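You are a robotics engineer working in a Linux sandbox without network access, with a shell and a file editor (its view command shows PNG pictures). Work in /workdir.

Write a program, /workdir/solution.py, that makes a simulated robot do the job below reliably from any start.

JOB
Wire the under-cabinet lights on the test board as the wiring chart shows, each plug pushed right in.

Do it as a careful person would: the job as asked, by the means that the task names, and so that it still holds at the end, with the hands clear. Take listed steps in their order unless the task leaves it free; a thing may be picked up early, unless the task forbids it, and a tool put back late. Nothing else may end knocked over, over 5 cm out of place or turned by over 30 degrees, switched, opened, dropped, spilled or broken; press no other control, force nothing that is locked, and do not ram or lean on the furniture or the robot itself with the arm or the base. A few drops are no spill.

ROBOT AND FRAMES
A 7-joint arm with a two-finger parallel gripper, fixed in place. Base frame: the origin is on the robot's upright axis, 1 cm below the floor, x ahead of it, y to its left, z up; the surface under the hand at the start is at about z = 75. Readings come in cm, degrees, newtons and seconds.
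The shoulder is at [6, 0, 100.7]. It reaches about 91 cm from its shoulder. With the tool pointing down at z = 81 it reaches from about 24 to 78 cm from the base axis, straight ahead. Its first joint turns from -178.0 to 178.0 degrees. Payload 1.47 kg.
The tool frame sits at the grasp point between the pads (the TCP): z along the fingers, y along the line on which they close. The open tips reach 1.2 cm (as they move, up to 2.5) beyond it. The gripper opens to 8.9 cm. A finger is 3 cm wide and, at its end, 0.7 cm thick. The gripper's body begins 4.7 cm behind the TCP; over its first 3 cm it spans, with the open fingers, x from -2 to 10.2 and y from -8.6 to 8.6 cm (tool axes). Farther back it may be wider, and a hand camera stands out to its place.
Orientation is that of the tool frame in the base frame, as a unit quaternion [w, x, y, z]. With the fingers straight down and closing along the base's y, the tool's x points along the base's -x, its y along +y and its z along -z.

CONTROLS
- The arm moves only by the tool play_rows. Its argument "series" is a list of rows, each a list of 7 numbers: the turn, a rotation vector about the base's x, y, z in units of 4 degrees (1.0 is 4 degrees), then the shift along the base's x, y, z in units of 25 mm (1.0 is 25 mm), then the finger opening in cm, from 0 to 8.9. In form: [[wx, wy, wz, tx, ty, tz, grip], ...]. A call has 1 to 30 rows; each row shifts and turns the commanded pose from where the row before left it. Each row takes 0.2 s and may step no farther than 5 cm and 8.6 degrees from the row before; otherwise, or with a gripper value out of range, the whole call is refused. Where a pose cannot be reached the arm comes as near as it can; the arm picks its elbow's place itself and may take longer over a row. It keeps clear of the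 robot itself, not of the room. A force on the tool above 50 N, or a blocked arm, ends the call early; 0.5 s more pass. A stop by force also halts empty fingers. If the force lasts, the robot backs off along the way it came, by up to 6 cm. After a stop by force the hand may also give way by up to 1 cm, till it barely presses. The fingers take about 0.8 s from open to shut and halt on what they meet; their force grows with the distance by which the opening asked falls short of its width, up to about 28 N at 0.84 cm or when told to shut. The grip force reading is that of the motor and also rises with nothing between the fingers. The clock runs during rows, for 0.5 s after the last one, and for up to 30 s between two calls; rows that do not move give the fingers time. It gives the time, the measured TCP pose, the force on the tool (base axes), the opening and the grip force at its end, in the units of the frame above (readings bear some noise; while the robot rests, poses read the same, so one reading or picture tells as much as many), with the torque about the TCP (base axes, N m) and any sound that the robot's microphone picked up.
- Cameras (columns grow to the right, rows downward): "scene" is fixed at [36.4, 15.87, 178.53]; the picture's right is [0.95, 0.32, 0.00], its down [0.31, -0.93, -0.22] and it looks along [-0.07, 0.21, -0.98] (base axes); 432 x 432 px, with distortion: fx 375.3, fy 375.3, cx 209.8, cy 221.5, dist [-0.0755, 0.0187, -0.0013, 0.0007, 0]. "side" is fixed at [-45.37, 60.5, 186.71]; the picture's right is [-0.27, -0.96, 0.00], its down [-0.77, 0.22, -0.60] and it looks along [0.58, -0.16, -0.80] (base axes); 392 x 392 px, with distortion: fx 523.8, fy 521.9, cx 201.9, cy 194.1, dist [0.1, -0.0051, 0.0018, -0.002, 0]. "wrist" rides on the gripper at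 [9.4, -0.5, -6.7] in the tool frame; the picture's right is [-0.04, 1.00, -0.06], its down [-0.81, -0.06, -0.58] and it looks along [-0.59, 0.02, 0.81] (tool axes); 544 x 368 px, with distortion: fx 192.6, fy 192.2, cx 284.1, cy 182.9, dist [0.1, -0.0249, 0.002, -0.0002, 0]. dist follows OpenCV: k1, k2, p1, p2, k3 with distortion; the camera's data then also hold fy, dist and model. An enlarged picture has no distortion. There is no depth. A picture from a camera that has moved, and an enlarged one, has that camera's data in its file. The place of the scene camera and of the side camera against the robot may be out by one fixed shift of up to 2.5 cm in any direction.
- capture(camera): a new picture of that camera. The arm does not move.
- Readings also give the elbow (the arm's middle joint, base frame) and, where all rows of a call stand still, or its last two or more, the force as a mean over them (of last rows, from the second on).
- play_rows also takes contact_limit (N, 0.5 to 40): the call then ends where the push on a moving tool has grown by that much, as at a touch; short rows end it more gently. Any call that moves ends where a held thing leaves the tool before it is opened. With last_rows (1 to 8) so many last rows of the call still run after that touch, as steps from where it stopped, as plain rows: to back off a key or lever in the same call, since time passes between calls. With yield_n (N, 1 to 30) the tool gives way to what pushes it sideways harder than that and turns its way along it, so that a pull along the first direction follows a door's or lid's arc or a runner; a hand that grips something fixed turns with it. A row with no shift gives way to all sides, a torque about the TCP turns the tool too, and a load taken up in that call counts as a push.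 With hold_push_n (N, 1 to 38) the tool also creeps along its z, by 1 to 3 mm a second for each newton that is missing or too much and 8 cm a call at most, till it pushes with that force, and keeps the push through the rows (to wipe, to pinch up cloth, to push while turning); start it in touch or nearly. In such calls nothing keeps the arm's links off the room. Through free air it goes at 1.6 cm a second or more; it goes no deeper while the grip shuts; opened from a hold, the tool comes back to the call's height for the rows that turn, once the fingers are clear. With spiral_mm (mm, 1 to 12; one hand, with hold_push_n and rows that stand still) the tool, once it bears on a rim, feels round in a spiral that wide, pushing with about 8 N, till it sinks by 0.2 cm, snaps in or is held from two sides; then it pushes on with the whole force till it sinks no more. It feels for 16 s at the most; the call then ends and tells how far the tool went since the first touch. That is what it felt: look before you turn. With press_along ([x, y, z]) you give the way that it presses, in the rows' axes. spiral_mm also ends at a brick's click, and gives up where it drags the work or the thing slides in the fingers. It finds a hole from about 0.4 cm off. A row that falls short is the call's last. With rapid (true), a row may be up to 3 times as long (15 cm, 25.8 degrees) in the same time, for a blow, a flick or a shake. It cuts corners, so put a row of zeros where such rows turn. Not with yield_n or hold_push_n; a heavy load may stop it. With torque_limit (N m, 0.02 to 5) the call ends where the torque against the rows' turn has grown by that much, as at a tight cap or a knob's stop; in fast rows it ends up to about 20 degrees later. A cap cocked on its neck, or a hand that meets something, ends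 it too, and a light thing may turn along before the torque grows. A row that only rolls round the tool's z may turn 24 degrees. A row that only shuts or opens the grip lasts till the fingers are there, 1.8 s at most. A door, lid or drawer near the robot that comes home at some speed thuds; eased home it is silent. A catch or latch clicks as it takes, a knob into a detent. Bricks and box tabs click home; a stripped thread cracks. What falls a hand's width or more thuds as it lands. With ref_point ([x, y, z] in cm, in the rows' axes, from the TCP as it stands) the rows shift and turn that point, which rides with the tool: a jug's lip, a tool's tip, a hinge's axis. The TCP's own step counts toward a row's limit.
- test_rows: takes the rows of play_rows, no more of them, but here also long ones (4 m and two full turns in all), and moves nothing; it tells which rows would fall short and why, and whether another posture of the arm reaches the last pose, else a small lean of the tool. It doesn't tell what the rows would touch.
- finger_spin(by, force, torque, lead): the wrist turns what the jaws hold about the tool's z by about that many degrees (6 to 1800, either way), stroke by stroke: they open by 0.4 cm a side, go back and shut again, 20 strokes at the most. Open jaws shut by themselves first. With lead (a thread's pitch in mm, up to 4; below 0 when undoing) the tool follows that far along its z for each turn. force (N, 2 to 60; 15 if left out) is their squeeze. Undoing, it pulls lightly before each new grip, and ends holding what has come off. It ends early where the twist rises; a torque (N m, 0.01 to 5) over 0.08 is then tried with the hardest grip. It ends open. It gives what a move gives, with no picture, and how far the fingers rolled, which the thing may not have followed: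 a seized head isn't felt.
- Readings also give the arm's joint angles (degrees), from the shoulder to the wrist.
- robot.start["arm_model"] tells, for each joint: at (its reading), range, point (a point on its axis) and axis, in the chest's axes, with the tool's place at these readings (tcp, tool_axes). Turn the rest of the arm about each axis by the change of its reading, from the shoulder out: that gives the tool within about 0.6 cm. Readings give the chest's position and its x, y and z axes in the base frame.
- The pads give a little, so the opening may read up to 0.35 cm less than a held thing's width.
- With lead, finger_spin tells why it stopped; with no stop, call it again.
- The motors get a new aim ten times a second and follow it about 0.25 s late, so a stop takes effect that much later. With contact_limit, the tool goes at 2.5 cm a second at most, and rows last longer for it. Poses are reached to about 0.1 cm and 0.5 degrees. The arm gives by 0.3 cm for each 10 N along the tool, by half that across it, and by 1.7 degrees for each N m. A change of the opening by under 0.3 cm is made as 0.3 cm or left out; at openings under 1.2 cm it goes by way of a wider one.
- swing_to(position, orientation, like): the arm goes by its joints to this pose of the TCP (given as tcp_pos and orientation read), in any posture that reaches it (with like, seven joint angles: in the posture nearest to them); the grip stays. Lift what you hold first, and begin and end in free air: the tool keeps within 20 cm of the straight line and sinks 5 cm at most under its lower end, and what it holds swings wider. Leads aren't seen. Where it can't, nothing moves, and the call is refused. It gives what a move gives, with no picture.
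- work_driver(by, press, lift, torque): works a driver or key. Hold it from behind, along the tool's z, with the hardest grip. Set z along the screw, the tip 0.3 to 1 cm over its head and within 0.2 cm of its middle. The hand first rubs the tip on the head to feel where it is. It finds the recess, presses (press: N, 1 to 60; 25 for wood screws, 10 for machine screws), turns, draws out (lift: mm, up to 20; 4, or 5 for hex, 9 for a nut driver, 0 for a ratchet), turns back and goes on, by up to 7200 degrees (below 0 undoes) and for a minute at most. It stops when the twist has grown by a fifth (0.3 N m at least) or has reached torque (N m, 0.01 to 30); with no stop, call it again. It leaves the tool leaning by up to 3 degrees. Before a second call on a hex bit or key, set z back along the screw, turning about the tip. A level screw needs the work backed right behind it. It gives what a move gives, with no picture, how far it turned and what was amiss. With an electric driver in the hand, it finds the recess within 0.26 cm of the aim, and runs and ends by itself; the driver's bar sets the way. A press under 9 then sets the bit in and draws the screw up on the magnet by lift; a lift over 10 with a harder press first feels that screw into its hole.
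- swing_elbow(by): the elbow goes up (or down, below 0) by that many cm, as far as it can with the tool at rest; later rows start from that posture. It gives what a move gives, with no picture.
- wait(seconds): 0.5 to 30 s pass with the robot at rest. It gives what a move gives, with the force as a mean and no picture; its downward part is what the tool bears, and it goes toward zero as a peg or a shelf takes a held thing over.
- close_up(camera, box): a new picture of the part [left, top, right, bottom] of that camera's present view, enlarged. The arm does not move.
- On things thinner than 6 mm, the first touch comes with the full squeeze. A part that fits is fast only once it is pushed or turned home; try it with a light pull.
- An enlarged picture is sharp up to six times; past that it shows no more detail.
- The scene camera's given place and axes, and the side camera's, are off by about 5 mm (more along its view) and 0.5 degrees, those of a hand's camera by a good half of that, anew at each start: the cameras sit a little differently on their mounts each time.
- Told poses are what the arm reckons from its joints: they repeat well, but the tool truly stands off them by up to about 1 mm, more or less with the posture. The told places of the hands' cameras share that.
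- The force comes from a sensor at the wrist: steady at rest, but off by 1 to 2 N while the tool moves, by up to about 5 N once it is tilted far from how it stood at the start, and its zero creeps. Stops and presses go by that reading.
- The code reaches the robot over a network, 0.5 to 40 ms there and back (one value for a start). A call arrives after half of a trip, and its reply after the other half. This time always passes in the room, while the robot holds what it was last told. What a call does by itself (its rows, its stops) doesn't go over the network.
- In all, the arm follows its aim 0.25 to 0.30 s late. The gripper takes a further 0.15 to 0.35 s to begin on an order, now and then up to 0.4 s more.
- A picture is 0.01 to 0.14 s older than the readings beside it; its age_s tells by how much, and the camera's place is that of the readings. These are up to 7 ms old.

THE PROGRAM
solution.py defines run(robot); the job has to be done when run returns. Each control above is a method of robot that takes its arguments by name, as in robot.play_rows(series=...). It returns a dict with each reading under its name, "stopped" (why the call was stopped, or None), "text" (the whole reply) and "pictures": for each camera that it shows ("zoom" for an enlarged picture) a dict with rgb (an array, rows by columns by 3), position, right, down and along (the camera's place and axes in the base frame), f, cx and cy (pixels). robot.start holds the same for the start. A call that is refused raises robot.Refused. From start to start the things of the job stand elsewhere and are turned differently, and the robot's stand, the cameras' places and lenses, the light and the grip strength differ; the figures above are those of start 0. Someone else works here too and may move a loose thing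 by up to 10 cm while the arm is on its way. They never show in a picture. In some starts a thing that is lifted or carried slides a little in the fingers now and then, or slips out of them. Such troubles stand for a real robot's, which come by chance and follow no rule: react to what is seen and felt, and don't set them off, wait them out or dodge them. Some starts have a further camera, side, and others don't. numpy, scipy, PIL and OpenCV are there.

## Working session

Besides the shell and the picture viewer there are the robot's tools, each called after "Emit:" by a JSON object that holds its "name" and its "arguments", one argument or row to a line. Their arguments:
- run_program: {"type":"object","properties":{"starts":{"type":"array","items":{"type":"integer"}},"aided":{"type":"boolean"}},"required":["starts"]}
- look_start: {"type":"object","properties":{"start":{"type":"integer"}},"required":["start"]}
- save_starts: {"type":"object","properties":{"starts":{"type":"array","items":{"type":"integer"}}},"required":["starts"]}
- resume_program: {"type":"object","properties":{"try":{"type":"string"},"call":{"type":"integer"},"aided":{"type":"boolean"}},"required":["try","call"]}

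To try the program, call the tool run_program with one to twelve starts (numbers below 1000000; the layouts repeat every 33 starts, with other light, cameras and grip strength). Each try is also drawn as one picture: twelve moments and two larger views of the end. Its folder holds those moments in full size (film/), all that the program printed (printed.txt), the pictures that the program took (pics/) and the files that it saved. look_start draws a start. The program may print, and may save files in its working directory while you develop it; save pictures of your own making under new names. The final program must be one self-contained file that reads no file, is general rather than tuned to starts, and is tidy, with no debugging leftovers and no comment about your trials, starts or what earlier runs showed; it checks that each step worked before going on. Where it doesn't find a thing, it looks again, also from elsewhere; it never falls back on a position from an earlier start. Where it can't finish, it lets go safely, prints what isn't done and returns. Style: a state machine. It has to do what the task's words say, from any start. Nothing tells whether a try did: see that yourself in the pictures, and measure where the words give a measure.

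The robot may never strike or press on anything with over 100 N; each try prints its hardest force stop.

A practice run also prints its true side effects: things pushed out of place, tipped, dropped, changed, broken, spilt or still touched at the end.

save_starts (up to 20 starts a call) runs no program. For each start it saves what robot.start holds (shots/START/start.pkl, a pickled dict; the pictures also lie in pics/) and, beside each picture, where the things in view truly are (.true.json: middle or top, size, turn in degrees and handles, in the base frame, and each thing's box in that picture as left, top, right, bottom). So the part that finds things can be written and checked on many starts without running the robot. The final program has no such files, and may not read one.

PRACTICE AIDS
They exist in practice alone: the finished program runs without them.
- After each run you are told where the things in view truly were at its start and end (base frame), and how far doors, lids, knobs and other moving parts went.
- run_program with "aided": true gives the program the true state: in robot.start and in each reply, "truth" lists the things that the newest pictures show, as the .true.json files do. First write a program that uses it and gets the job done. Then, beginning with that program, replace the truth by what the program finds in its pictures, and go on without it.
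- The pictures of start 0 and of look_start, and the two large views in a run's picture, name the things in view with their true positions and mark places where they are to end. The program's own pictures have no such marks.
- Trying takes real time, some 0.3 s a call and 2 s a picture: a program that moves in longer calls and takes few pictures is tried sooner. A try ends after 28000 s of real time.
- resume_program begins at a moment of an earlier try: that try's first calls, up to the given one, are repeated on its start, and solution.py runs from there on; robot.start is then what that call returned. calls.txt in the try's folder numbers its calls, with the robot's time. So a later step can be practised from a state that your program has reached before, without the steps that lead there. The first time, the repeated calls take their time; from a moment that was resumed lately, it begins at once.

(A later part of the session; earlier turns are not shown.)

```bash
cd /workdir && cat src/50_trace.py src/60_plan.py
```

```text
# ---------------------------------------------------------------------------------------------- following the cables

CABLE_LENGTH = 36.0


def cable_pieces(mask, plug_cover):
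    """Middle lines, in cm of the top view, of the stretches where a single cable runs by itself."""
    px = np.argwhere((mask > 0.45) & (cv2.dilate(plug_cover, disc(0.4 / CELL)) == 0))[:, ::-1]
    if not len(px):
        return []
    angles = np.arange(36) * np.pi / 18
    spokes = np.column_stack([np.cos(angles), np.sin(angles)])
    ring = np.vstack([sample(mask, part[:, None] + spokes * 0.6 / CELL) for part in np.array_split(px, len(px) // 30000 + 1)])
    filled = ring > 0.4
    lone = ((filled != np.roll(filled, 1, axis=1)).sum(1) == 4) & (np.linalg.norm(filled @ spokes, axis=1) < 0.6 * filled.sum(1))
    lone &= filled.sum(1) < 1.4 * np.median(filled.sum(1))
    image = np.zeros(mask.shape, np.uint8)
    image[px[lone, 1], px[lone, 0]] = 1
    image &= cv2.blur(np.float32(image), (11, 11)) > 0.7 * cv2.blur(np.float32(mask > 0.45), (11, 11))
    labels, _ = ndi.label(image)
    pieces = []
    for label, box in enumerate(ndi.find_objects(labels), 1):
        px = np.argwhere(labels[box] == label)[:, ::-1] + [box[1].start, box[0].start]
        graph = cKDTree(px).sparse_distance_matrix(cKDTree(px), 2.3)
        bins = (dijkstra(graph, indices=dijkstra(graph, indices=0).argmax()) // 5).astype(int)
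        if bins.max() < 5:
            continue
        line = np.column_stack([np.bincount(bins, c) / np.bincount(bins) for c in px.T])[1:-1]
        for _ in range(2):
            across = unit(np.gradient(ndi.gaussian_filter1d(line, 1.0, axis=0, mode="nearest"), axis=0)) @ [[0, -1], [1, 0]]
            profile = sample(mask, line[:, None] + across[:, None] * np.arange(-7, 8)[:, None]) + 1e-3
            line = line + across * (profile @ np.arange(-7, 8) / profile.sum(1))[:, None]
        pieces.append(line * CELL)
    return pieces


def bridges(ends, ways, toll):
    """The cheapest smooth lines between loose ends: {end: {other end: (cost, toll paid, line)}}."""
    stride, stiffness, limit = 0.4, 2.0, 12.0
    turns = np.radians([0, 3, -3, 7, -7, 13, -13, 22, -22, 35, -35])
    source, trail, heading = np.arange(len(ends)), np.float32(ends[:, None]), bearing(ways)
    cost, paid = np.zeros(len(ends)), np.zeros(len(ends))
    cheapest, near, found = np.full(2000003, limit), cKDTree(ends), {end: {} for end in range(len(ends))}
    while len(source) and trail.shape[1] < 60:
        distance, goal = near.query(trail[:, -1], k=3, distance_upper_bound=0.9)
        i, k = np.nonzero((distance > 0.3) & (distance < 0.9))
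        goal, last = goal[i, k], bearing(ends[goal[i, k]] - trail[i, -1])
        total = cost[i] + stiffness / stride * (wrapped(last - heading[i]) ** 2 + wrapped(bearing(-ways[goal]) - last) ** 2)
        order = np.argsort(total)
        for j in order[np.unique((source[i] * len(ends) + goal)[order], return_index=True)[1]]:
            a, b = source[i[j]], goal[j]
            if a != b and total[j] < found[a].get(b, [limit])[0]:
                line = np.vstack([trail[i[j]], ends[b]])
                found[a][b], found[b][a] = (total[j], paid[i[j]], line), (total[j], paid[i[j]], line[::-1])
        headings = heading[:, None] + turns
        places = trail[:, -1:] + stride * np.dstack([np.cos(headings), np.sin(headings)])
        tolls = stride * sample(toll, places / CELL, outside=50)
        costs = (cost[:, None] + tolls + stiffness / stride * turns ** 2).ravel()
        grain = np.where(tolls > 0.35 * stride, 3, 1)
        cells = np.dstack([places / 0.1, wrapped(headings) / 0.09]) // grain[..., None]
        keys = ((cells.astype(int) @ [7919, 1299709, 104729] + source[:, None] * 611953 + grain) % len(cheapest)).ravel()
        better = np.flatnonzero(costs < cheapest[keys])
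        better = better[np.argsort(costs[better])]
        better = better[np.sort(np.unique(keys[better], return_index=True)[1])][:30000]
        cheapest[keys[better]] = costs[better]
        parent = better // len(turns)
        trail = np.concatenate([trail[parent], places.reshape(-1, 1, 2)[better]], axis=1, dtype=np.float32)
        source, heading, cost, paid = source[parent], headings.ravel()[better], costs[better], paid[parent] + tolls.ravel()[better]
    return found


def routes_from(first, plug_count, pieces, links, longest):
    """Ways from one plug over pieces and bridges to others: (cost, other plug, loose ends passed)."""
    lengths = [run_along(piece)[-1] for piece in pieces]
    queue, routes = [(0.0, 0.0, (first,))], []
    for _ in range(4000):
        if not queue:
            break
        cost, length, passed = heapq.heappop(queue)
        for end, (price, _, line) in links[passed[-1]].items():
            reached = length + 0.4 * (len(line) - 0.5)
            if end < plug_count:
                routes.append((cost + price, reached, passed + (end,)))
                continue
            piece, far_end = (end - plug_count) // 2, plug_count + ((end - plug_count) ^ 1)
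            if reached + lengths[piece] < longest and (end not in passed or lengths[piece] < 4):
                heapq.heappush(queue, (cost + price, reached + lengths[piece], passed + (end, far_end)))
    return routes


def smoothed(line, pieces):
    """A smooth cable through a line, and how unlikely the line's kinks make it."""
    points = evenly(line, 0.4)
    weights = np.where(pieces.query(points)[0] < 0.16, 1 / 0.04 ** 2, 1 / 0.15 ** 2)
    second, third = (np.diff(np.eye(len(points)), n, axis=0) for n in (2, 3))
    smooth = np.linalg.solve(np.diag(weights) + 20 * second.T @ second + 2000 * third.T @ third, weights[:, None] * points)
    strain = weights * ((smooth - points) ** 2).sum(1)
    strain[1:-1] += 20 * ((second @ smooth) ** 2).sum(1)
    strain[1:-2] += 2000 * ((third @ smooth) ** 2).sum(1)
    return smooth, np.log1p(ndi.uniform_filter1d(strain, 3) / 2).sum()


def guessed_cable(first, last, length):
    """A plain loop between two plugs, to stand for a cable that cannot be followed."""
    t = np.linspace(0, 1, 60)[:, None]
    a, b = first.at(-BODY - SLEEVE), last.at(-BODY - SLEEVE)
    loops = [a + (b - a) * t * t * (3 - 2 * t) - bulge * t * (1 - t) * ((1 - t) * first.heading + t * last.heading)
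             for bulge in range(5, 100, 2)]
    return min(loops, key=lambda loop: abs(run_along(loop)[-1] - length))


def trace(view, colour, plugs, length):
    """Ways in which cables may join these plugs, the likeliest first: (cost, {(plug, plug): cable})."""
    if len(plugs) < 2:
        return [(0.0, {})]
    mask = view.masks[colour]
    other = cv2.dilate(view.masks[COLOURS[colour == "black"]], disc(3)) > 0.4
    cover = np.max([plug.cover(view) for plug in plugs], axis=0)
    remote = cv2.distanceTransform(np.uint8((mask < 0.45) | ~view.table), cv2.DIST_L2, 3) * CELL
    pieces = cable_pieces(mask * (remote < 8), cover)
    if not pieces:
        return [(0.0, {})]
    depth = cv2.distanceTransform(np.uint8(mask > 0.45), cv2.DIST_L2, 5) * CELL
    radius = np.median(sample(depth, np.vstack(pieces)[None] / CELL))
    toll = 0.1 + 4 * ramp(mask, 0.6, 0.1) + ramp(depth / radius, 0.8, 0.2) + 1.5 * ramp(depth / radius, 1.3, 1.9)
    toll = np.where(other | view.tape | ~view.table | (cover > 0), np.minimum(toll, 0.5), toll) + 4 * ramp(remote, 6, 9)
    cv2.polylines(toll, [np.int32(piece[1:-1] / CELL) for piece in pieces], False, 12.0, 7)
    stubs = [view.project([plug.at(-BODY), plug.at(-BODY - SLEEVE)]) * CELL for plug in plugs]
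    stubs = np.array(stubs + [stub for piece in pieces for stub in (piece[[2, 0]], piece[[-3, -1]])])
    links = bridges(stubs[:, 1], unit(stubs[:, 1] - stubs[:, 0]), toll)
    table, sure_points = np.float32(view.table), cKDTree(np.vstack(pieces))
    worth = np.array([run_along(piece)[-1] * (0.2 + 0.8 * sample(table, piece[None] / CELL).mean()) for piece in pieces])

    def cable(passed):
        parts = [links[a][b][2] if i % 2 == 0 else pieces[(a - len(plugs)) // 2][::b - a]
                 for i, (a, b) in enumerate(zip(passed, passed[1:]))]
        line, kinks = smoothed(np.vstack(parts), sure_points)
        run = run_along(line)
        rise = sum((plugs[i].at(-BODY - SLEEVE)[2] - view.level[2]) * (1 + np.cos(np.pi * ramp(s, 0, 7))) / 2
                   for i, s in ((passed[0], run), (passed[-1], run[-1] - run)))
        points = view.on_plane(line / CELL, view.level + rise[:, None] * UP)
        slack = 0.35 + 0.1 * (rise[0] + rise[-1]) + 0.06 * (1 - sample(table, line[None] / CELL)).sum()
        misfit = 3 * np.log1p((max(abs(run_along(points)[-1] - length) - 0.9, 0) / slack) ** 2 / 3)
        return kinks + misfit + sum(links[a][b][1] for a, b in zip(passed[::2], passed[1::2])), points

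    states = [(0.0, {}, frozenset(), np.zeros(len(pieces)))]
    for first in range(len(plugs)):
        routes = [r for r in routes_from(first, len(plugs), pieces, links, length + 5) if r[2][-1] > first and r[1] > length - 10]
        routes.sort(key=lambda r: r[0] + abs(r[1] - length))
        choices = [(passed[-1], np.bincount((np.array(passed[1:-1:2], int) - len(plugs)) // 2, minlength=len(pieces)), *cable(passed))
                   for _, _, passed in routes[:60]]
        choices += [(last, 0, 20.0, guessed_cable(plugs[first], plugs[last], length)) for last in range(first + 1, len(plugs))
                    if np.linalg.norm(stubs[first, 1] - stubs[last, 1]) < length + 1]
        grown = []
        for cost, cables, joined, used in states:
            grown.append((cost + (0 if first in joined else 12), cables, joined | {first}, used))
            grown += [(cost + price, {**cables, (first, last): points}, joined | {first, last}, used + uses)
                      for last, uses, price, points in choices if not joined & {first, last}]
        totals = [cost + worth @ abs(used - 1) for cost, _, joined, used in grown]
        ranking = np.argsort(totals)[:400]
        states = [grown[i] for i in ranking]
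    pairings = {}
    for i in ranking:
        pairings.setdefault(frozenset(grown[i][1]), (totals[i], grown[i][1]))
    return list(pairings.values())


class Bundle:
    """What is known of the leads of one colour: their plugs, and the doubt about each way of pairing these."""

    def __init__(self, plugs, sockets, pairings, earlier=None):
        self.plugs, self.sockets, self.handled = plugs, sockets, None
        doubts = np.array([cost for cost, _ in pairings]) - pairings[0][0]
        if earlier is not None and earlier.plugs and plugs:
            recalled = np.array([min(doubt + earlier.drift(old, cables, plugs) for doubt, old in earlier.pairings[:8])
                                 for _, cables in pairings])
            doubts = np.maximum(doubts, 0.95 * np.minimum(recalled - recalled.min() + earlier.pairings[0][0], 22))
        self.pairings = sorted(zip(doubts, (cables for _, cables in pairings)), key=lambda pairing: pairing[0])

    def seat(self, plug, socket):
        """Notes that the handled plug has gone into a socket."""
        self.plugs[self.handled], self.sockets[self.handled] = plug, socket

    def drift(self, pairs, later_pairs, later_plugs):
        """How unlikely the plugs' wanderings are if these leads have become those."""
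        def cost(pair, later):
            ways = np.array([np.linalg.norm(self.plugs[a].middle - later_plugs[b].middle) for a, b in zip(pair, later)])
            rates = [4.0 if self.sockets[a] is not None else 1.0 if self.handled in pair else 2.5 for a in pair]
            return (np.log(np.hypot(1, ways / 0.4)) + 0.05 * ways) @ rates

        table = np.reshape([min(cost(a, b), cost(a, b[::-1])) for a in pairs for b in later_pairs], (len(pairs), len(later_pairs)))
        return table[linear_sum_assignment(table)].sum() + 15 * np.ptp(table.shape)


# ---------------------------------------------------------------------------------------------- choosing the next move

NODES = 46
PLUG_NODES = 5
CABLE_STIFFNESS = 1100.0
BLOCKED = 4.0


class Lead:
    """A lead as a chain of points about 1 cm apart from tip to tip, with the socket, if any, of each end."""

    def __init__(self, colour, line, sockets):
        self.colour, self.line, self.sockets = colour, line, tuple(sockets)
        self.loose_ends = [end for end in (0, 1) if sockets[end] is None]
        from_end = np.minimum(np.arange(NODES), np.arange(NODES)[::-1])
        self.radii = np.interp(from_end, [0, 1, 3, 5], [BARREL_RADIUS, BODY_HALF, BODY_HALF, CABLE_RADIUS])
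        tops, self.on_top = np.interp(from_end, [0, 1, 3, 5, 9], [0.85, 1.1, 1.1, 0.7, 0.4]), np.zeros(NODES, bool)
        for end in {0, 1} - set(self.loose_ends):
            tops[self.nodes(end)] += (SOCKET_HEIGHT - BODY_HALF) * ramp(np.arange(NODES), 14, 5)
            self.on_top[self.nodes(end)[:28]] = True
        beads = np.repeat(np.column_stack([line, self.radii, tops]), 2, axis=0)
        self.beads = (beads[:-1] + beads[1:]) / 2

    @staticmethod
    def nodes(end):
        return np.arange(NODES)[::1 - 2 * end]

    def pose(self, end, node=1):
        """The point that many nodes behind a tip, and the way that the lead points there."""
        line = self.line[self.nodes(end)][max(node, 0):]
        heading = unit(line[0] - line[3])
        return line[0] - min(node, 0) * heading, heading

    def looped(self):
        """Whether the lead, plugged in at both ends, makes a loop rather than a plain U."""
        turning = wrapped(np.diff(bearing(np.diff(self.line, axis=0)))).sum()
        return not self.loose_ends and abs(turning - np.pi * np.sign(self.sockets[1] - self.sockets[0])) > np.pi

    def crossed(self):
        """Whether one half of the lead runs over the other."""
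        return bool(crossings(self.line[:NODES // 2], self.line[None, NODES // 2:]).any())

    def dragged(self, held, goal, release):
        """The shapes that the lead, a springy rod with friction, goes through as the nodes `held` are taken to `goal`."""
        def normals(points):
            return unit(points[2:] - points[:-2]) @ [[0, 1], [-1, 0]]

        line, spacing, rigid = self.line, run_along(self.line)[-1] / (NODES - 1), self.radii > 0.3
        fixed = [node for end in (0, 1) if end not in self.loose_ends for node in self.nodes(end)[:PLUG_NODES]]
        first, second = (np.diff(np.eye(NODES), n, axis=0) for n in (1, 2))
        bending = second.T * np.where(rigid[1:-1], 100, 1) * CABLE_STIFFNESS
        set_curve = 0.9 * (second @ line * normals(line)).sum(1, keepdims=True) * ~rigid[1:-1, None]
        start, end = line[held].mean(0), goal.mean(0)
        spin = np.degrees(wrapped(bearing(goal[0] - goal[-1]) - bearing(line[held[0]] - line[held[-1]])))
        speed, steps, shapes = np.full(NODES, 0.1), 6 + int(min(np.linalg.norm(end - start), 10)), [line]
        for step in range(1, steps + (7 if release else 3)):
            drag, wish, share = np.where(rigid, 6.0, 1.0) / (speed + 0.02), np.zeros((NODES, 2)), min(step / steps, 1)
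            drag[fixed] = 1e8
            if step <= steps + 2:
                drag[held] = 1e8
                wish[held] = start + share * (end - start) + (self.line[held] - start) @ turn(UP, share * spin)[:2, :2].T - line[held]
            sides = first @ line
            pull = (first[:, :, None] * unit(sides)[:, None]).reshape(NODES - 1, -1)
            shift = np.linalg.solve(np.kron(np.diag(drag) + bending @ second, np.eye(2)) + 3e4 * pull.T @ pull,
                                    (drag[:, None] * wish + bending @ (set_curve * normals(line) - second @ line)).ravel()
                                    + 3e4 * pull.T @ (spacing - np.linalg.norm(sides, axis=1))).reshape(-1, 2)
            line, speed = line + shift, np.linalg.norm(shift, axis=1) + (step == steps + 2)
            shapes.append(line)
        return np.array(shapes)

    def plugged(self, end, socket, board):
        """The lead as it will lie once this end has been carried to a socket."""
        behind = run_along(self.line)[-1] / (NODES - 1) * np.arange(PLUG_NODES) - BARREL
        goal = board.sockets[socket] - np.outer(behind, board.inward)
        return Lead(self.colour, self.dragged(self.nodes(end)[:PLUG_NODES], goal[:, :2], release=False)[-1],
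                    [socket if e == end else self.sockets[e] for e in (0, 1)])


def hindrances(leads, index, end, node=1):
    """How much each lead is in the way of fingers that take one of them from that many nodes behind a tip."""
    front, heading = leads[index].pose(end, node)
    beads = np.array([lead.beads for lead in leads])
    x, y = (beads[..., :2] - front) @ heading, (beads[..., :2] - front) @ [-heading[1], heading[0]]
    radii, tops = beads[..., 2], beads[..., 3]

    def within(rear, fore, half_width):
        gap = np.hypot(np.maximum(np.maximum(rear - x, x - fore), 0), np.maximum(abs(y) - half_width, 0)) - radii
        return np.interp(gap, [0, 0.05, 0.6, 2.0], [1, 0.35, 0.12, 0])

    under_finger = np.where(radii > 0.25, 6, np.interp(tops, [0.4, 1.0, 1.6], [2.0, 3.0, 6]))
    costs = np.max([within(-3.2, -0.3, 1.4 + 0.2 * tops) * under_finger, within(-3.2, 0, 0.7) * 6,
                    within(0, 1.0, 0.4) * np.where(tops > 1.0, 6, 2), within(-5, -3, 0.4) * 2.5], axis=0)
    own = Lead.nodes(end)[max(node - 6, 0):node + 11]
    costs[index, 2 * own.min():2 * own.max() + 1] = 0
    return costs.max(1)


def crampedness(point, board):
    """A weight for troubles, which are harder to mend near the board."""
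    return np.interp((board.origin[:2] - point) @ board.inward[:2], [1, 12], [1.7, 1.0])


def crossings(path, lines):
    """How often a path crosses each side of each line, counted with the sense of the crossing."""
    def left(a, b, point):
        return ((b - a) * ((point - a) @ [[0, -1], [1, 0]])).sum(-1) > 0

    a, b, c, d = path[:-1, None, None], path[1:, None, None], lines[:, :-1], lines[:, 1:]
    return ((left(a, b, c) != left(a, b, d)) * (1 * left(c, d, a) - left(c, d, b))).sum(0)


def hookings(leads, index, end, link, board):
    """How badly a lead gets wound round each of the others if one end is carried to the first socket of a link."""
    lines, line = np.array([lead.line for lead in leads]), leads[index].line[Lead.nodes(end)]
    under = (crossings(line[2:33:3], lines) * [lead.on_top[1:] for lead in leads]).sum(1)
    over = crossings(np.array([line[2], (board.sockets[link[0]] - 2 * board.inward)[:2]]), lines).sum(1)
    low, high = sorted(SOCKET_SPACING[list(link)])
    detours = [min([max(low - SOCKET_SPACING[s], SOCKET_SPACING[s] - high, 0) for s in lead.sockets if s is not None], default=0)
               for lead in leads]
    return (under * over > 0) * (np.arange(len(leads)) != index) * (2.5 + np.minimum(0.6 * np.array(detours), 4))


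def plan_moves(leads, board, open_links, first_cost):
    """The best order found in which to plug in the loose ends, as (lead, end, socket)."""
    shapes, owners, moves = list(leads), list(range(len(leads))), []
    taken = {socket for lead in leads for socket in lead.sockets}
    for before, lead in enumerate(shapes):
        for end, link in itertools.product(lead.loose_ends, open_links[lead.colour]):
            for socket, partner in (link, link[::-1]):
                if socket not in taken and (partner not in taken if len(lead.loose_ends) == 2 else partner in lead.sockets):
                    moves.append((before, len(shapes), end, socket, partner))
                    shapes.append(lead.plugged(end, socket, board))
                    owners.append(owners[before])
    if not moves:
        return []
    owners, moves = np.array(owners), np.array(moves)
    halfway = np.array([len(shape.loose_ends) == 1 for shape in shapes])
    troubles = np.zeros((len(shapes), 2, len(shapes)))
    for index, end in {(before, end) for before, _, end, _, _ in moves}:
        troubles[index, end] = hindrances(shapes, index, end) * crampedness(shapes[index].pose(end)[0], board)
    prices = np.zeros((len(shapes), len(moves)))
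    for price, (before, after, end, socket, partner) in zip(prices.T, moves):
        own = owners == owners[before]
        price += troubles[before, end] + hookings(shapes, before, end, (socket, partner), board) + 0.3 * halfway * ~own
        price[before] += 0.003 * np.sum((shapes[before].pose(end)[0] - board.sockets[socket, :2]) ** 2)
        price[before] += 5 * shapes[after].looped() + shapes[after].crossed()
        price[(own | [bool({socket, partner} & set(shape.sockets)) for shape in shapes]) & (np.arange(len(shapes)) != before)] = np.inf
    burdens = troubles.sum(1)
    states, costs, orders = np.arange(len(leads))[None], np.zeros(1), np.zeros((1, 0), int)
    extra = [first_cost(before, end, socket) if before < len(leads) else 0 for before, _, end, socket, _ in moves]
    while True:
        totals, extra = costs[:, None] + (1 + 0.04 * orders.shape[1]) * prices[states].sum(1) + extra, 0
        parent, move = np.nonzero(np.isfinite(totals))
        if not len(move):
            return [(int(owners[before]), int(end), int(socket)) for before, _, end, socket, _ in moves[orders[costs.argmin()]]]
        states, costs = states[parent], totals[parent, move]
        states[np.arange(len(move)), owners[moves[move, 0]]] = moves[move, 1]
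        ranking = np.argsort(costs + 0.6 * burdens[states[:, :, None], states[:, None]].sum((1, 2)))
        keep = ranking[np.sort(np.unique(states[ranking], axis=0, return_index=True)[1])][:2000]
        states, costs, orders = states[keep], costs[keep], np.column_stack([orders[parent[keep]], move[keep]])
```

```bash
cd /workdir && sed -n 1,330p src/70_job.py
```

```text
# ---------------------------------------------------------------------------------------------- the job

# Where the sockets are looked at from: the side, the hand's lean, and the sockets in each picture.
SOCKET_TOUR = [
    (1, 28, [[4, 5], [6, 7], [8]]), (1, 0, [[4, 5], [6, 7], [8]]), (1, 20, [[0], [1, 2]]), (1, 15, [[3]]),
    (1, 15, [[9]]), (1, 20, [[10], [11]]), (-1, 20, [[10], [11]]), (-1, 15, [[9]]),
    (-1, 0, [[4, 5], [6, 7], [8]]), (-1, 28, [[4, 5], [6, 7], [8]]), (-1, 15, [[3]]), (-1, 20, [[1, 2]]), (-1, 20, [[0]]),
]
# Where the leads are looked at from: along the board, toward it, and above the table.
SURVEY_PLACES = [(10, -16, 55), (22, -18, 52), (-2, -18, 52), (12, -26, 50)]
# Where a plug's tip feels for its socket, in turn: above the measured place, and beside it.
PROBES = [(0.08, 0), (0.28, 0), (-0.12, 0), (0.08, 0.2), (0.08, -0.2), (0.08, 0), (0.5, 0), (-0.35, 0), (0.75, 0)]
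# How the hand is turned, in turn, to let a caught cable slide off: about the upright, and sideways.
SHEDDING_TURNS = [(0, 0), (-50, 0), (50, 0), (0, 30), (0, -30), (-100, 0), (100, 0), (50, 30), (-50, -30), (0, 0)]
CLEAR_HEIGHT = 22.0
CARRY_HEIGHT = 4.8
TIP_CLEARANCE = 0.12
FINGER_SETBACK = 0.25
MAX_PUSH = 36.0
MAX_ROUNDS = 60
MAX_FAULTS = 6


class State(enum.Enum):
    FIND_BOARD = "find_board"
    READ_CHART = "read_chart"
    FIND_SOCKETS = "find_sockets"
    FEEL_TABLE = "feel_table"
    WITHDRAW = "withdraw"
    SURVEY = "survey"
    CHOOSE = "choose"
    PULL_FREE = "pull_free"
    INSPECT = "inspect"
    PICK_UP = "pick_up"
    CARRY = "carry"
    INSERT = "insert"
    UNPLUG = "unplug"
    LAY_DOWN = "lay_down"
    FINISH = "finish"
    REPORT = "report"


class Push(enum.Enum):
    HOME = enum.auto()
    ON_RIM = enum.auto()
    JAMMED = enum.auto()


class Job:
    """The state machine: each state is a method that returns the next state."""

    def __init__(self, robot):
        self.robot, self.hand = robot, Hand(robot)
        self.board = self.links = self.table_z = self.view = None
        self.scale, self.tints = None, None
        self.seated, self.amiss, self.bundles = [], set(), {}
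        self.leads, self.lead_plugs = [], []
        self.setbacks, self.pulls = [], []
        self.rounds = self.doubts = self.tugs = self.faults = 0
        self.move = self.plug = self.socket = self.held = None
        self.problem = None

    def run(self):
        state = State.FIND_BOARD
        while state is not None:
            state = self.step(state)

    def step(self, state):
        try:
            return getattr(self, state.value)()
        except (self.robot.Refused, ValueError, LookupError, cv2.error) as error:
            print(f"The step {state.value} failed: {error!r}")
            self.faults, self.doubts = self.faults + 1, self.doubts + 1
            if state is State.FINISH:
                return State.REPORT
            if self.faults > MAX_FAULTS or self.scale is None:
                return self.give_up(f"the step {state.value} failed")
            return State.WITHDRAW if self.held is None else State.LAY_DOWN

    def give_up(self, problem):
        self.problem = problem
        return State.FINISH

    # -- helpers

    def look_from(self, eye, axes):
        return self.hand.travel(*self.hand.viewpoint(eye, axes), rest=1)

    def close_up(self, targets, room):
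        return corrected(self.hand.close_up(targets, room), self.board.mount)

    def colour_of(self, socket):
        return "black" if socket in sum(FEED_LINKS, ()) else "white"

    def partner_of(self, socket):
        return next(a + b - socket for a, b in self.links[self.colour_of(socket)] if socket in (a, b))

    def plug_in(self, socket):
        return Plug(self.colour_of(socket), self.board.sockets[socket], bearing(self.board.inward), scale=self.scale)

    def rise(self, height):
        """Lifts the fingertips to at least this height above the table; False if something held them."""
        hand = self.hand
        lack = self.table_z + height + tip_drop(hand.axes) - hand.pos[2]
        if lack < 0.1:
            return True
        goals = [hand.pos + UP * lack + unit((SHOULDER - hand.pos) * [1, 1, 0]) * back for back in range(15)]
        goal = next((goal for goal in goals if hand.reaches(goal, hand.axes)), goals[0])
        return hand.move(goal, hand.axes, via=[(hand.pos + UP * min(lack / 2, 3), hand.axes)], step=0.8, contact_limit=4)

    def setbacks_at(self, place, kind):
        return sum(k == kind and np.linalg.norm(p - place[:2]) < 1.5 for p, k in self.setbacks)

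    def note_setback(self, place, kind):
        self.setbacks.append((place[:2], kind))
        return State.WITHDRAW

    def hold_pose(self, plug, pitch, roll=0.0):
        """The tool's pose on a plug's body, with the fingers short of its front and of its underside."""
        axes = tool_axes(plug.heading, pitch)
        corner = axes @ [FINGER_HALF_WIDTH, 0, TIP_REACH]
        offset = -plug.heading * (corner @ plug.heading + FINGER_SETBACK)
        lowest = max(plug.at(-0.8 * BODY)[2] - BODY_HALF * plug.scale, self.table_z) + TIP_CLEARANCE
        offset[2] = lowest + tip_drop(axes) - plug.pos[2]
        return plug.pos + turn(plug.heading, roll) @ offset, turn(plug.heading, roll) @ axes

    def lean_for(self, plug, rolls=(0,)):
        """The least pitch and roll with which the hand reaches a plug, or None."""
        leans = sorted(itertools.product(range(0, 31, 2), rolls), key=lambda lean: lean[0] + 0.3 * abs(lean[1]))
        for lean in leans:
            pos, axes = self.hold_pose(plug, *lean)
            if self.hand.reaches(pos + plug.heading * 0.8, axes):
                return lean
        return None

    def socket_lean(self, socket):
        return self.lean_for(self.plug_in(socket), range(-20, 21, 5)) or (32, 0)

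    def lower_onto(self, pos, axes, opening):
        """Lowers the open fingers to a pose, feeling their way; tells how far above it they came to rest."""
        hand = self.hand
        hand.grip = opening
        above = np.append(pos[:2], max(pos[2] + 2, self.table_z + CARRY_HEIGHT + tip_drop(axes)))
        if not hand.travel(above + UP * 2, axes) or not hand.move(above, axes, rest=1):
            return np.inf
        if hand.move(pos + UP * 1.5, axes, step=0.5, contact_limit=4):
            hand.move(pos + UP * 1.3, axes, rest=1)
            if hand.move(pos, axes, step=0.15, contact_limit=3):
                return 0.0
        hand.play(hand.still(1))
        short = hand.pos[2] - pos[2]
        hand.move(pos + UP * (short + 0.08), axes, rest=1)
        return short

    def let_go(self):
        """Takes the strain off the fingers and opens them a little."""
        hand = self.hand
        hand.move(hand.pos, hand.aim_axes, step=0.5, rest=1)
        hand.set_grip(max(hand.gap + 0.6, 1.3))
        self.held = None

    def top_view(self, place):
        hand, board = self.hand, self.board
        u, v, height = SURVEY_PLACES[place % len(SURVEY_PLACES)]
        eye = board.point(u, v, self.table_z + height)
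        for pitch in range(16, 41, 2):
            camera = hand.eye(*hand.viewpoint(eye, tool_axes(board.inward, pitch)))
            if camera.margin(camera.project(board.sockets + board.inward)).min() > 3:
                break
        hand.take_post(*hand.viewpoint(eye, tool_axes(board.inward, pitch)))
        points = [board.point(a, b, self.table_z) for a in np.linspace(-36, 54, 40) for b in np.linspace(-40, 2, 20)]
        tiles = hand.tiles(points, 18 * height / hand.lens.focal[0])
        return TopView([corrected(tile, board.mount) for tile in tiles], board, self.table_z)

    # -- states: getting to know the place

    def find_board(self):
        hand = self.hand
        hand.grip = 2.2
        found = find_board(Camera(self.robot.start["pictures"]["scene"]))
        for swing in (-50, 100):
            if found is None:
                hand.move(SHOULDER + turn(UP, swing) @ (hand.pos - SHOULDER), turn(UP, swing) @ hand.axes)
                found = find_board(Camera(self.robot.capture(camera="scene")["pictures"]["scene"]))
        if found is None:
            return self.give_up("the test board was not found")
        board = Board(*found)
        for u, height in ((12, 42), (8, 48), (16, 48)):
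            hand.take_post(*hand.viewpoint(board.point(u, -8, board.origin[2] + height), tool_axes(board.inward, 25)))
            found = find_board(hand.close_up(board.sockets[[0, 11]] + board.inward * 4, 10))
            if found is not None:
                board = Board(*found)
                break
        self.board, self.table_z = board, board.origin[2] - SOCKET_HEIGHT
        return State.FIND_SOCKETS

    def find_sockets(self):
        hand, board = self.hand, self.board

        def visit(side, lean, groups, aside=6.5, back=11.5, height=13.5):
            eye = board.point(SOCKET_SPACING[sum(groups, [])].mean() - side * aside, -back, board.origin[2] + height)
            self.look_from(eye, turn(board.along, lean) @ tool_axes(turn(UP, side * 95) @ board.inward))
            board.add_views([hand.close_up(board.sockets[g], 1.0 if board.sightings else 2.3) for g in groups])

        for stop in SOCKET_TOUR:
            visit(*stop)
        for place in ((3, 10, 13), (8, 13, 13), (5, 9, 15)):
            for side in (-1, 1):
                for socket in board.unsure():
                    visit(side, 20, [[socket]], *place)
        if len({sighting[3] for sighting in board.sightings}) < len(board.sockets):
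            return self.give_up("not all sockets were found")
        self.table_z = board.sockets[:, 2].mean() - SOCKET_HEIGHT
        return State.READ_CHART

    def read_chart(self):
        board, labels = self.board, dict.fromkeys(LIGHTS)
        for u, height in ((20, 38), (28, 30), (8, 30), (38, 25), (0, 25)):
            unread = [socket for socket, label in labels.items() if label is None]
            if unread:
                self.look_from(board.point(u, -5, self.table_z + height), tool_axes(board.inward, 25))
                labels.update({s: read_label(self.close_up(label_place(board, s), 3), board, s) for s in unread})
        if any(label is None for label in labels.values()):
            return self.give_up("the letters on the lights could not be read")
        for u, v, height, lean in ((5, -10, 40, 20), (12, -8, 34, 25), (-5, -12, 43, 15), (15, -12, 42, 20)):
            self.look_from(board.point(u, v, self.table_z + height), turn(board.along, lean) @ tool_axes(-board.along))
            camera = self.close_up([chart_place(board, a, b) for a in (8, 34) for b in (3, 22)], 1)
            lights = read_chart(camera, board, list(labels.values()))
            if lights:
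                self.links = {"black": FEED_LINKS, "white": list(zip(OUTLETS, lights))}
                return State.FEEL_TABLE
        return self.give_up("the wiring chart could not be read")

    def feel_table(self):
        hand, board = self.hand, self.board
        view = self.top_view(0)
        self.tints = view.tints
        self.scale = np.median([plug.scale for _, plug in find_plugs(view, "white", 1.03, [])] or [1.0])
        room = cv2.distanceTransform(np.uint8(view.table & (sum(view.masks.values()) < 0.5)), cv2.DIST_L2, 5) * CELL
        spots = np.array([board.point(u, v, self.table_z) for u in range(-10, 36) for v in range(-20, -5)])
        axes = tool_axes(board.inward)
        spots = spots[[hand.reaches(spot + UP * TIP_REACH, axes) for spot in spots]]
        merit = np.minimum(sample(room, view.project(spots)[None])[0], 3.5) - 0.02 * np.linalg.norm(spots - board.sockets[5], axis=1)
        goal = spots[merit.argmax()] + UP * (TIP_REACH - 0.6)
        short = self.lower_onto(goal, axes, 1.7)
        if 0 < short < 1.2:
            self.table_z = goal[2] + short - TIP_REACH + 0.04
        return State.WITHDRAW

    # -- states: deciding

    def withdraw(self):
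        """Lifts the empty hand out of the cables' reach, and sheds any that has caught on a finger."""
        hand, board = self.hand, self.board
        slack = board.point(board.flat(hand.pos)[0], -7.5, self.table_z + 9)

        def shed(yaw, roll):
            leaning = turn(board.along, 30) @ turn(board.inward, roll) @ tool_axes(turn(UP, yaw) @ board.inward)
            hand.move(slack, step=0.8, contact_limit=8)
            hand.set_grip(7.0)
            return (hand.travel(slack, leaning, contact_limit=6)
                    and hand.move(slack - leaning[:, 2] * 16, leaning, step=0.8, contact_limit=5) and self.rise(CLEAR_HEIGHT))

        if not self.rise(CLEAR_HEIGHT) and not any(shed(*turns) for turns in SHEDDING_TURNS):
            return self.give_up("a cable is caught on the hand")
        hand.grip, self.rounds = 2.2, self.rounds + 1
        return State.SURVEY

    def protrusion(self, socket):
        """How far the plug's body is seen to stand out of a socket, or None if no plug is seen there."""
        plug, stations = self.plug_in(socket), np.arange(1.2, 4.6, 0.05)
        px = self.view.project(plug.place(patch(-stations, np.linspace(-0.8, 0.8, 33))))
        strips = {colour: sample(mask, px.reshape(-1, 33, 2)) for colour, mask in self.view.masks.items()}
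        filled = strips[plug.colour]
        if filled[:22, 9:24].mean() < 0.35 or np.minimum(sum(strips.values()), 1)[8:25, 8:25].mean() < 0.68:
            return None
        body, cable = filled[4:12].mean(), filled[-8:].mean()
        return max(stations[0] + 0.05 * ramp(filled.mean(1), cable, max(body, cable + 0.1)).sum(), BODY + 0.1)

    def survey(self):
        """Looks at all leads from above; a plug counts as loosened or pulled out once two views have shown it so."""
        self.view = None
        view = self.view = self.top_view(self.doubts)
        seen = {socket: self.protrusion(socket) for socket in self.seated}
        usual = np.median([BODY * self.scale + 0.15, BODY * self.scale + 0.28, *filter(None, seen.values())])
        amiss = {socket for socket, length in seen.items()
                 if length is None or length > usual + 0.28 + 0.1 * self.setbacks_at(self.board.sockets[socket], "unplug") ** 2}
        if amiss - self.amiss:
            self.amiss, self.doubts = self.amiss | amiss, self.doubts + 1
            return State.SURVEY
        self.seated = [socket for socket in self.seated if seen[socket] is not None]
        self.amiss = amiss & set(self.seated)
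        for colour in COLOURS:
            sockets = [socket for socket in self.seated if self.colour_of(socket) == colour]
            seated = [self.plug_in(socket) for socket in sockets]
            loose = [plug for _, plug in find_plugs(view, colour, self.scale, seated)][:2 * len(self.links[colour]) - len(seated)]
            self.bundles[colour] = Bundle(seated + loose, sockets + [None] * len(loose),
                                          trace(view, colour, seated + loose, CABLE_LENGTH), self.bundles.get(colour))
        return State.CHOOSE

    def miswired(self, colour, cables):
        """The sockets whose plugs are at odds with the chart if the cables run this way."""
        sockets = self.bundles[colour].sockets
        pairs = [(sockets[a], sockets[b]) for pair in cables for a, b in (pair, pair[::-1])]
        return [here for here, there in pairs if here is not None and there != self.partner_of(here)
                and (there is not None or self.partner_of(here) in self.seated)]

    def choose(self):
        self.leads, self.lead_plugs, beliefs = [], [], {}
        for colour, bundle in self.bundles.items():
            pairings = [(doubt + 5 * bool(self.miswired(colour, cables)), cables) for doubt, cables in bundle.pairings]
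            least, cables = min(pairings, key=lambda pairing: pairing[0])
            beliefs[colour] = [(np.exp((least - doubt) / 2), c) for doubt, c in pairings]
            for (a, b), cable in cables.items():
                line = np.vstack([bundle.plugs[a].at(BARREL), cable, bundle.plugs[b].at(BARREL)])[:, :2]
                line = points_at(line, np.linspace(0, run_along(line)[-1], NODES))
                self.leads.append(Lead(colour, line, (bundle.sockets[a], bundle.sockets[b])))
                self.lead_plugs.append((a, b))
        wrong = [s for colour in COLOURS for s in self.miswired(colour, max(beliefs[colour], key=lambda b: b[0])[1])]
        if len(self.seated) == len(self.board.sockets) and not wrong and not self.amiss:
            return State.FINISH
        if self.rounds > MAX_ROUNDS:
            return self.give_up("the leads could not all be sorted out")
        if wrong or self.amiss:
            self.socket = max(self.amiss or wrong, key=self.seated.index)
            self.plug = self.plug_in(self.socket)
            return self.look_again(2) or State.UNPLUG

        def risk(index, end, socket):
            colour, number = self.leads[index].colour, self.lead_plugs[index][end]
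```

```bash
cd /workdir && sed -n 331,620p src/70_job.py
```

```text
            wanted = self.partner_of(socket) if self.partner_of(socket) in self.seated else None
            right = [weight for weight, cables in beliefs[colour] for a, b in cables
                     if number in (a, b) and self.bundles[colour].sockets[a + b - number] == wanted]
            return 1 - sum(right) / sum(weight for weight, _ in beliefs[colour])

        def first_cost(index, end, socket):
            front = self.leads[index].pose(end)[0]
            return 25 * risk(index, end, socket) + 2 * self.setbacks_at(front, "pick") + 3 * self.setbacks_at(front, "pull")

        known = {socket for lead in self.leads for socket in lead.sockets}
        open_links = {colour: [link for link in links if all(s in known or s not in self.seated for s in link)]
                      for colour, links in self.links.items()}
        moves = plan_moves(self.leads, self.board, open_links, first_cost)
        if not moves:
            return self.look_again(4) or self.give_up("not all leads were found")
        if (risk(*moves[0]) > 0.1 or 2 * len(self.leads) < len(self.board.sockets)) and self.look_again(1):
            return State.SURVEY
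        self.doubts = 0
        index, end, self.socket = moves[0]
        bundle = self.bundles[self.leads[index].colour]
        self.move, bundle.handled = (index, end), self.lead_plugs[index][end]
        self.plug = bundle.plugs[bundle.handled]
        trouble = self.trouble(self.leads) + BLOCKED * self.setbacks_at(self.plug.pos, "pick")
        trouble -= self.setbacks_at(self.plug.pos, "pull") + 0.3 * len(self.pulls)
        return State.PULL_FREE if trouble >= BLOCKED or self.lean_for(self.plug) is None else State.INSPECT

    def trouble(self, leads):
        """What stands against the chosen move if the leads lie like this."""
        link = self.socket, self.partner_of(self.socket)
        return hindrances(leads, *self.move).max() + hookings(leads, *self.move, link, self.board).sum()

    def look_again(self, times):
        if self.doubts < times:
            self.doubts += 1
            return State.SURVEY
        return None

    # -- states: handling a lead

    def holds_on(self, index, end, nodes):
        """The places, so many nodes behind a tip, by which a lead can be taken, the easiest first."""
        lead, holds = self.leads[index], []
        for node in nodes:
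            middle = np.mean([lead.pose(end, node + k)[0] for k in range(4)], axis=0)
            spot, heading = np.append(middle, self.table_z + TIP_REACH + 0.06), lead.pose(end, node)[1]
            axes = tool_axes(heading if abs(twist(spot, tool_axes(heading))) < 2 else -heading)
            if self.hand.reaches(spot, axes) and self.room_at(spot) > 0.5:
                cost = 2.5 * hindrances(self.leads, index, end, node).max() + 0.08 * abs(node - 5)
                holds.append((cost + 3 * self.setbacks_at(spot, "cable"), index, end, node, spot, axes))
        return sorted(holds)

    def pull_cost(self, index, end, node, spot, shift):
        """The harm that a pull would do on its way, and the trouble that it would leave."""
        lead, held = self.leads[index], Lead.nodes(end)[max(node, 0):][:4]
        shapes = lead.dragged(held, lead.line[held] + shift[:2], release=True)
        others = self.leads[:index] + self.leads[index + 1:]
        leads = others[:index] + [Lead(lead.colour, shapes[-1], lead.sockets)] + others[index:]
        front, heading = leads[self.move[0]].pose(self.move[1])
        lean = self.lean_for(Plug(lead.colour, np.append(front, self.table_z + BODY_HALF), bearing(heading)))
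        cost = self.trouble(leads) * crampedness(front, self.board)
        cost += (0.08 * lean[0] if lean else 6) + 2.5 * max(0, -heading @ self.board.inward[:2]) + leads[index].crossed()
        bends = np.linalg.norm(np.diff(shapes, 2, axis=1), axis=2).max(1)
        rooms = np.array([self.room_at(point) for point in shapes[-1]])
        cost += 8 * max(0, bends.max() - max(bends[0], 0.5)) + 0.2 * np.sum(rooms[8:-8] < 0)
        cost += sum(max(0, 4 - rooms[Lead.nodes(e)[2]]) for e in lead.loose_ends)
        fixed = np.array([other.on_top[1:] for other in self.leads])
        fixed[index, abs(np.arange(NODES - 1) - held.mean()) < 10] = False
        way = np.array([spot, spot + 1.1 * shift])[:, :2]
        cost += 4 * np.count_nonzero(crossings(way, np.array([other.line for other in self.leads])) * fixed)
        for other in others:
            for e in other.loose_ends:
                body = cKDTree(other.line[Lead.nodes(e)[:PLUG_NODES]])
                gaps = np.minimum(body.query(shapes[:, Lead.nodes(end)[:PLUG_NODES]])[0].min(1), 1.2)
                cost += 4 * (gaps[0] - gaps.min())
            gaps = cKDTree(other.beads[other.beads[:, 3] > 0.9, :2]).query(np.linspace(spot, spot + shift, 12)[:, :2])[0]
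            cost += 2 * max(0, min(gaps[0], 2.5) - gaps.min())
        return cost

    def plan_pull(self):
        """Where to take a lead and where to draw it so that the chosen plug lies open: (node, angle, pose, shift)."""
        def body(index, end):
            return self.leads[index].line[Lead.nodes(end)[:PLUG_NODES]]

        near = [(index, end) for index, lead in enumerate(self.leads) for end in lead.loose_ends
                if cKDTree(body(index, end)).query(body(*self.move))[0].min() < 2.2]
        holds = [hold for end in near for nodes in np.array_split(range(-2, 22), 6) for hold in self.holds_on(*end, nodes)[:1]]
        best_cost, best = np.inf, None
        for cost, index, end, node, spot, axes in sorted(holds)[:7]:
            for distance, angle in itertools.product((3, 5, 8, 12), range(-180, 180, 30)):
                shift = -distance * turn(UP, angle)[:, :2] @ self.leads[index].pose(end, node)[1]
                repeats = sum(abs(n - node) < 3 and np.cos(np.radians(a - angle)) > 0.6 for n, a in self.pulls)
                total = cost + 2 * repeats + 0.05 * distance + 0.008 * abs(angle)
                if total < best_cost and self.hand.reaches(spot + shift, axes) and self.room_at(spot + shift) > 3:
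                    total += self.pull_cost(index, end, node, spot, shift)
                    if total < best_cost:
                        best_cost, best = total, (node, angle, (spot, axes), shift)
        return best

    def pull_free(self):
        """Draws a plug that cannot be taken where it lies into the open."""
        hand, plan = self.hand, self.plan_pull()
        if plan is not None:
            node, angle, (spot, axes), shift = plan
            if any(self.lower_onto(spot, axes, opening) < (0.45 if node < 3 else 0.15) for opening in (1.9, 2.8 if node < 3 else 1.3)):
                hand.set_grip(0)
                if hand.gap > 0.05:
                    hand.move(hand.pos + UP * 0.7, axes)
                    hand.move(hand.pos + shift, axes, step=0.5, contact_limit=5)
                self.let_go()
            self.pulls.append((node, angle))
            self.note_setback(spot, "cable")
        return self.note_setback(self.plug.pos, "pull")

    def room_at(self, point):
        """How far a point lies inside the free part of the table."""
        u, v = self.board.flat(np.append(point[:2], 0))
        left, right, near = self.view.edges
        return min(u - left, right - u, v - near, -1.5 - v)

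    def inspect(self):
        """Measures the chosen plug from two sides."""
        plug, views = self.plug, []
        axes = tool_axes(plug.heading, 5)
        for side in (-9.5, 9.5):
            self.look_from(plug.middle + UP * 19 + plug.heading * 3 + axes[:, 1] * side, axes)
            camera = self.close_up(plug.middle, 3.5)
            views.append((camera, [close_masks(camera, self.tints, plug.colour)[plug.colour]] * 2))
        guess = Plug(plug.colour, plug.pos, plug.yaw, scale=self.scale)
        lift = unit(self.view.pos - plug.pos)
        fits = [fit_plug(guess, [1, 1, 0.6, 0.5, 0.2, 1, 0.015], views, [0.4, 0.3, 0.2, 0.12, 0.08, 0.08],
                         Plug(plug.colour, plug.pos + lift * height, plug.yaw, 0, roll, self.scale))
                for roll in (-0.5, 0, 0.5) for height in (0, 0.5, 1.1, 1.7, 2.4)]
        fitted, share = max(fits, key=lambda fit: fit[1])
        self.share = share
        if share < 0.35:
            return self.note_setback(plug.pos, "pick")
        self.plug, gaps = fitted, np.linalg.norm(self.board.sockets - fitted.at(BARREL / 2), axis=1)
        if gaps.min() < 0.9:
            self.socket = int(gaps.argmin())
            return State.UNPLUG
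        return State.PICK_UP

    def grasp(self, pitch, roll=0.0):
        """Closes the fingers on the chosen plug; False if they did not get it."""
        hand, plug, width = self.hand, self.plug, 2 * BODY_HALF * self.scale
        pos, axes = self.hold_pose(plug, pitch, roll)
        opening = width * (1 + 0.35 * abs(np.sin(2 * (plug.roll - np.radians(roll))))) + 0.55
        if self.lower_onto(pos, axes, opening) > 0.35 - 0.01 * pitch:
            return False
        hand.set_grip(0)
        if not -0.2 < hand.gap - width < 0.15:
            self.let_go()
            return False
        frame = hand.axes * [1, -1, -1]
        self.held = Plug(plug.colour, (plug.pos - hand.pos) @ frame * [1, 0, 1], 0.0,
                         np.arcsin(plug.axes[:, 0] @ frame[:, 2]), scale=self.scale)
        return True

    def pick_up(self):
        plug = self.plug
        pitch = max(self.socket_lean(self.socket)[0] + np.degrees(plug.tilt), (self.lean_for(plug) or [30])[0])
        return State.CARRY if self.grasp(pitch) else self.note_setback(plug.pos, "pick")

    def holding_pose(self, front, heading, roll=0.0):
        """The tool's pose that puts the held plug level, with its body's front at this point."""
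        axes = turn(heading, roll) @ tool_axes(heading, -np.degrees(self.held.tilt))
        return front - axes * [1, -1, -1] @ (self.held.pos * [1, 0, 1]), axes

    def still_holding(self):
        return self.hand.gap > 2 * BODY_HALF * self.scale - 0.25

    def carry(self):
        hand, board = self.hand, self.board
        front = np.append((board.sockets[self.socket] - board.inward * 2.0)[:2], self.table_z + CARRY_HEIGHT)
        pos, axes = self.holding_pose(front, board.inward, self.socket_lean(self.socket)[1])
        arrived = (hand.move(np.append(hand.pos[:2], pos[2]), step=0.5, contact_limit=5)
                   and hand.travel(pos, axes, step=0.5, contact_limit=min(5 + 2 * self.tugs, 11)))
        if not self.still_holding():
            self.let_go()
            return State.WITHDRAW
        self.tugs += not arrived
        return State.INSERT if arrived else State.LAY_DOWN

    def shift_held(self, shift):
        self.held = Plug(self.held.colour, self.held.pos + shift, 0.0, self.held.tilt, scale=self.scale)

    def look_at_held(self):
        """The camera's line of sight to the held plug's tip, and how far the plug has moved across it in the fingers."""
        hand, held = self.hand, self.held
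        hand.play(hand.still(1))
        frame = hand.axes * [1, -1, -1]
        camera = self.close_up(hand.pos + frame @ held.at(-1.0), 2.8)
        camera = camera.placed((camera.pos - hand.pos) @ frame, camera.axes @ frame)
        masks = close_masks(camera, self.tints, held.colour)
        views = [(camera, [masks[held.colour]] * 2 + [np.minimum(sum(masks.values()), 1)])]
        fits = [fit_plug(held, [0.3, 0.1, 0.3, 0.01, 0.1, 0.01, 0.005], views, [0.25, 0.18, 0.12, 0.08, 0.08],
                         held.with_numbers(held.numbers + [slip, 0, -slip, 0, 0, 0, 0])) for slip in (0, -0.3, 0.3, 0.6)]
        seen, self.share = max(fits, key=lambda fit: fit[1] - 0.1 * np.linalg.norm(fit[0].pos - held.pos))
        sight, slip = unit((seen.at(BARREL) - camera.pos) * [1, 0, 1]), (seen.at(BARREL) - held.at(BARREL)) * [1, 0, 1]
        return sight, slip - (slip @ sight) * sight

    def push(self, seat):
        """Pushes the held plug toward the tool's pose `seat`; tells what came of it, and the way that was left."""
        hand, inward = self.hand, self.board.inward
        zero, outcome, touches = hand.force, Push.JAMMED, []
        for _ in range(16):
            load = hand.force - zero
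            sideways = load - (load @ inward) * inward
            moved = hand.move(hand.aim_pos + inward * 0.3 + sideways * 0.015, rest=1)
            push, short = (zero - hand.force) @ inward, (seat - hand.pos) @ inward
            if "snap" in hand.reading["text"]:
                outcome = Push.HOME
            if outcome is not Push.HOME and push > 10 and short > 0.45 and touches and touches[0] - short < 0.007 * push:
                return Push.ON_RIM, short
            if not moved or push > (16 if outcome is Push.HOME else MAX_PUSH) or short < -0.8:
                break
            if push > 1.5:
                touches.append(short)
        return outcome, short

    def insert(self):
        """Feels for the socket and pushes the plug in; it only counts once it has snapped home."""
        hand, board, socket = self.hand, self.board, self.socket
        barrel = BARREL * self.scale
        sight, slip = self.seen = self.look_at_held()
        if np.linalg.norm(slip) > 0.22:
            self.shift_held(slip)
        for attempt, (up, aside) in enumerate(np.roll(PROBES, -self.setbacks_at(board.sockets[socket], "jam"), axis=0)):
            seat, axes = self.holding_pose(board.sockets[socket], board.inward, self.socket_lean(socket)[1])
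            ready = seat + UP * up + board.along * aside - board.inward * (barrel + 0.3)
            if not hand.move(ready - board.inward * 0.4, axes, step=0.5, contact_limit=6) or not self.still_holding():
                break
            hand.move(ready, axes, rest=2)
            outcome, short = self.push(seat)
            if outcome is Push.HOME:
                self.seated.append(socket)
                self.bundles[self.held.colour].seat(self.plug_in(socket), socket)
                self.pulls, self.tugs = [], 0
                self.let_go()
                return State.WITHDRAW
            hand.move(ready - board.inward * (0.4 if outcome is Push.ON_RIM else 1.6), axes, step=0.5, rest=1)
            if outcome is Push.JAMMED:
                self.note_setback(board.sockets[socket], "jam")
                break
            if attempt == 0 and 0.22 < abs(short - barrel) < 1.0:
                self.shift_held(sight * (short - barrel) / (sight @ self.held.axes[:, 0]))
        return State.LAY_DOWN

    def unplug(self):
        """Draws a plug that is miswired or not right in out of its socket, and finds a free place for it."""
        hand, board, socket = self.hand, self.board, self.socket
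        self.doubts, self.seated = 0, [other for other in self.seated if other != socket]
        self.note_setback(board.sockets[socket], "unplug")
        if not self.grasp(*self.socket_lean(socket)):
            return self.note_setback(self.plug.pos, "pick")
        hand.move(hand.pos - self.plug.heading * 3, step=0.3)
        cables = cKDTree(np.vstack([lead.line for lead in self.leads]))
        spots = [board.point(SOCKET_SPACING[socket] + u, v, self.table_z + BODY_HALF) for u in range(-8, 9) for v in range(-16, -5)]
        spot = max(spots, key=lambda s: min(cables.query(s[:2])[0], self.room_at(s), 4) - 0.05 * np.linalg.norm(s - hand.pos))
        self.plug = Plug(self.held.colour, spot + board.inward * 1.5, bearing(board.inward))
        return State.LAY_DOWN

    def lay_down(self):
        """Takes the held plug back to its place on the table."""
        hand = self.hand
        if self.still_holding():
            pos, axes = self.holding_pose(self.plug.pos + UP * 0.2, self.plug.heading)
            pos[2] = max(pos[2], self.table_z + TIP_CLEARANCE + tip_drop(axes))
            self.rise(CARRY_HEIGHT - BODY_HALF)
            hand.travel(np.append(pos[:2], hand.pos[2]), axes, step=0.5, contact_limit=6)
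            hand.move(np.append(hand.pos[:2], pos[2]), step=0.4, contact_limit=4)
        self.let_go()
        return self.note_setback(self.plug.pos, "pick") if self.tugs else State.WITHDRAW

    def finish(self):
        if self.held is not None:
            self.lay_down()
        if self.table_z is not None:
            self.rise(CLEAR_HEIGHT)
        return State.REPORT

    def report(self):
        if self.problem:
            print(f"Not done: {self.problem}; {len(set(self.seated) - self.amiss)} of 12 plugs are in.")
        else:
            print("All six leads are plugged in as the chart shows.")


def run(robot):
    Job(robot).run()
```

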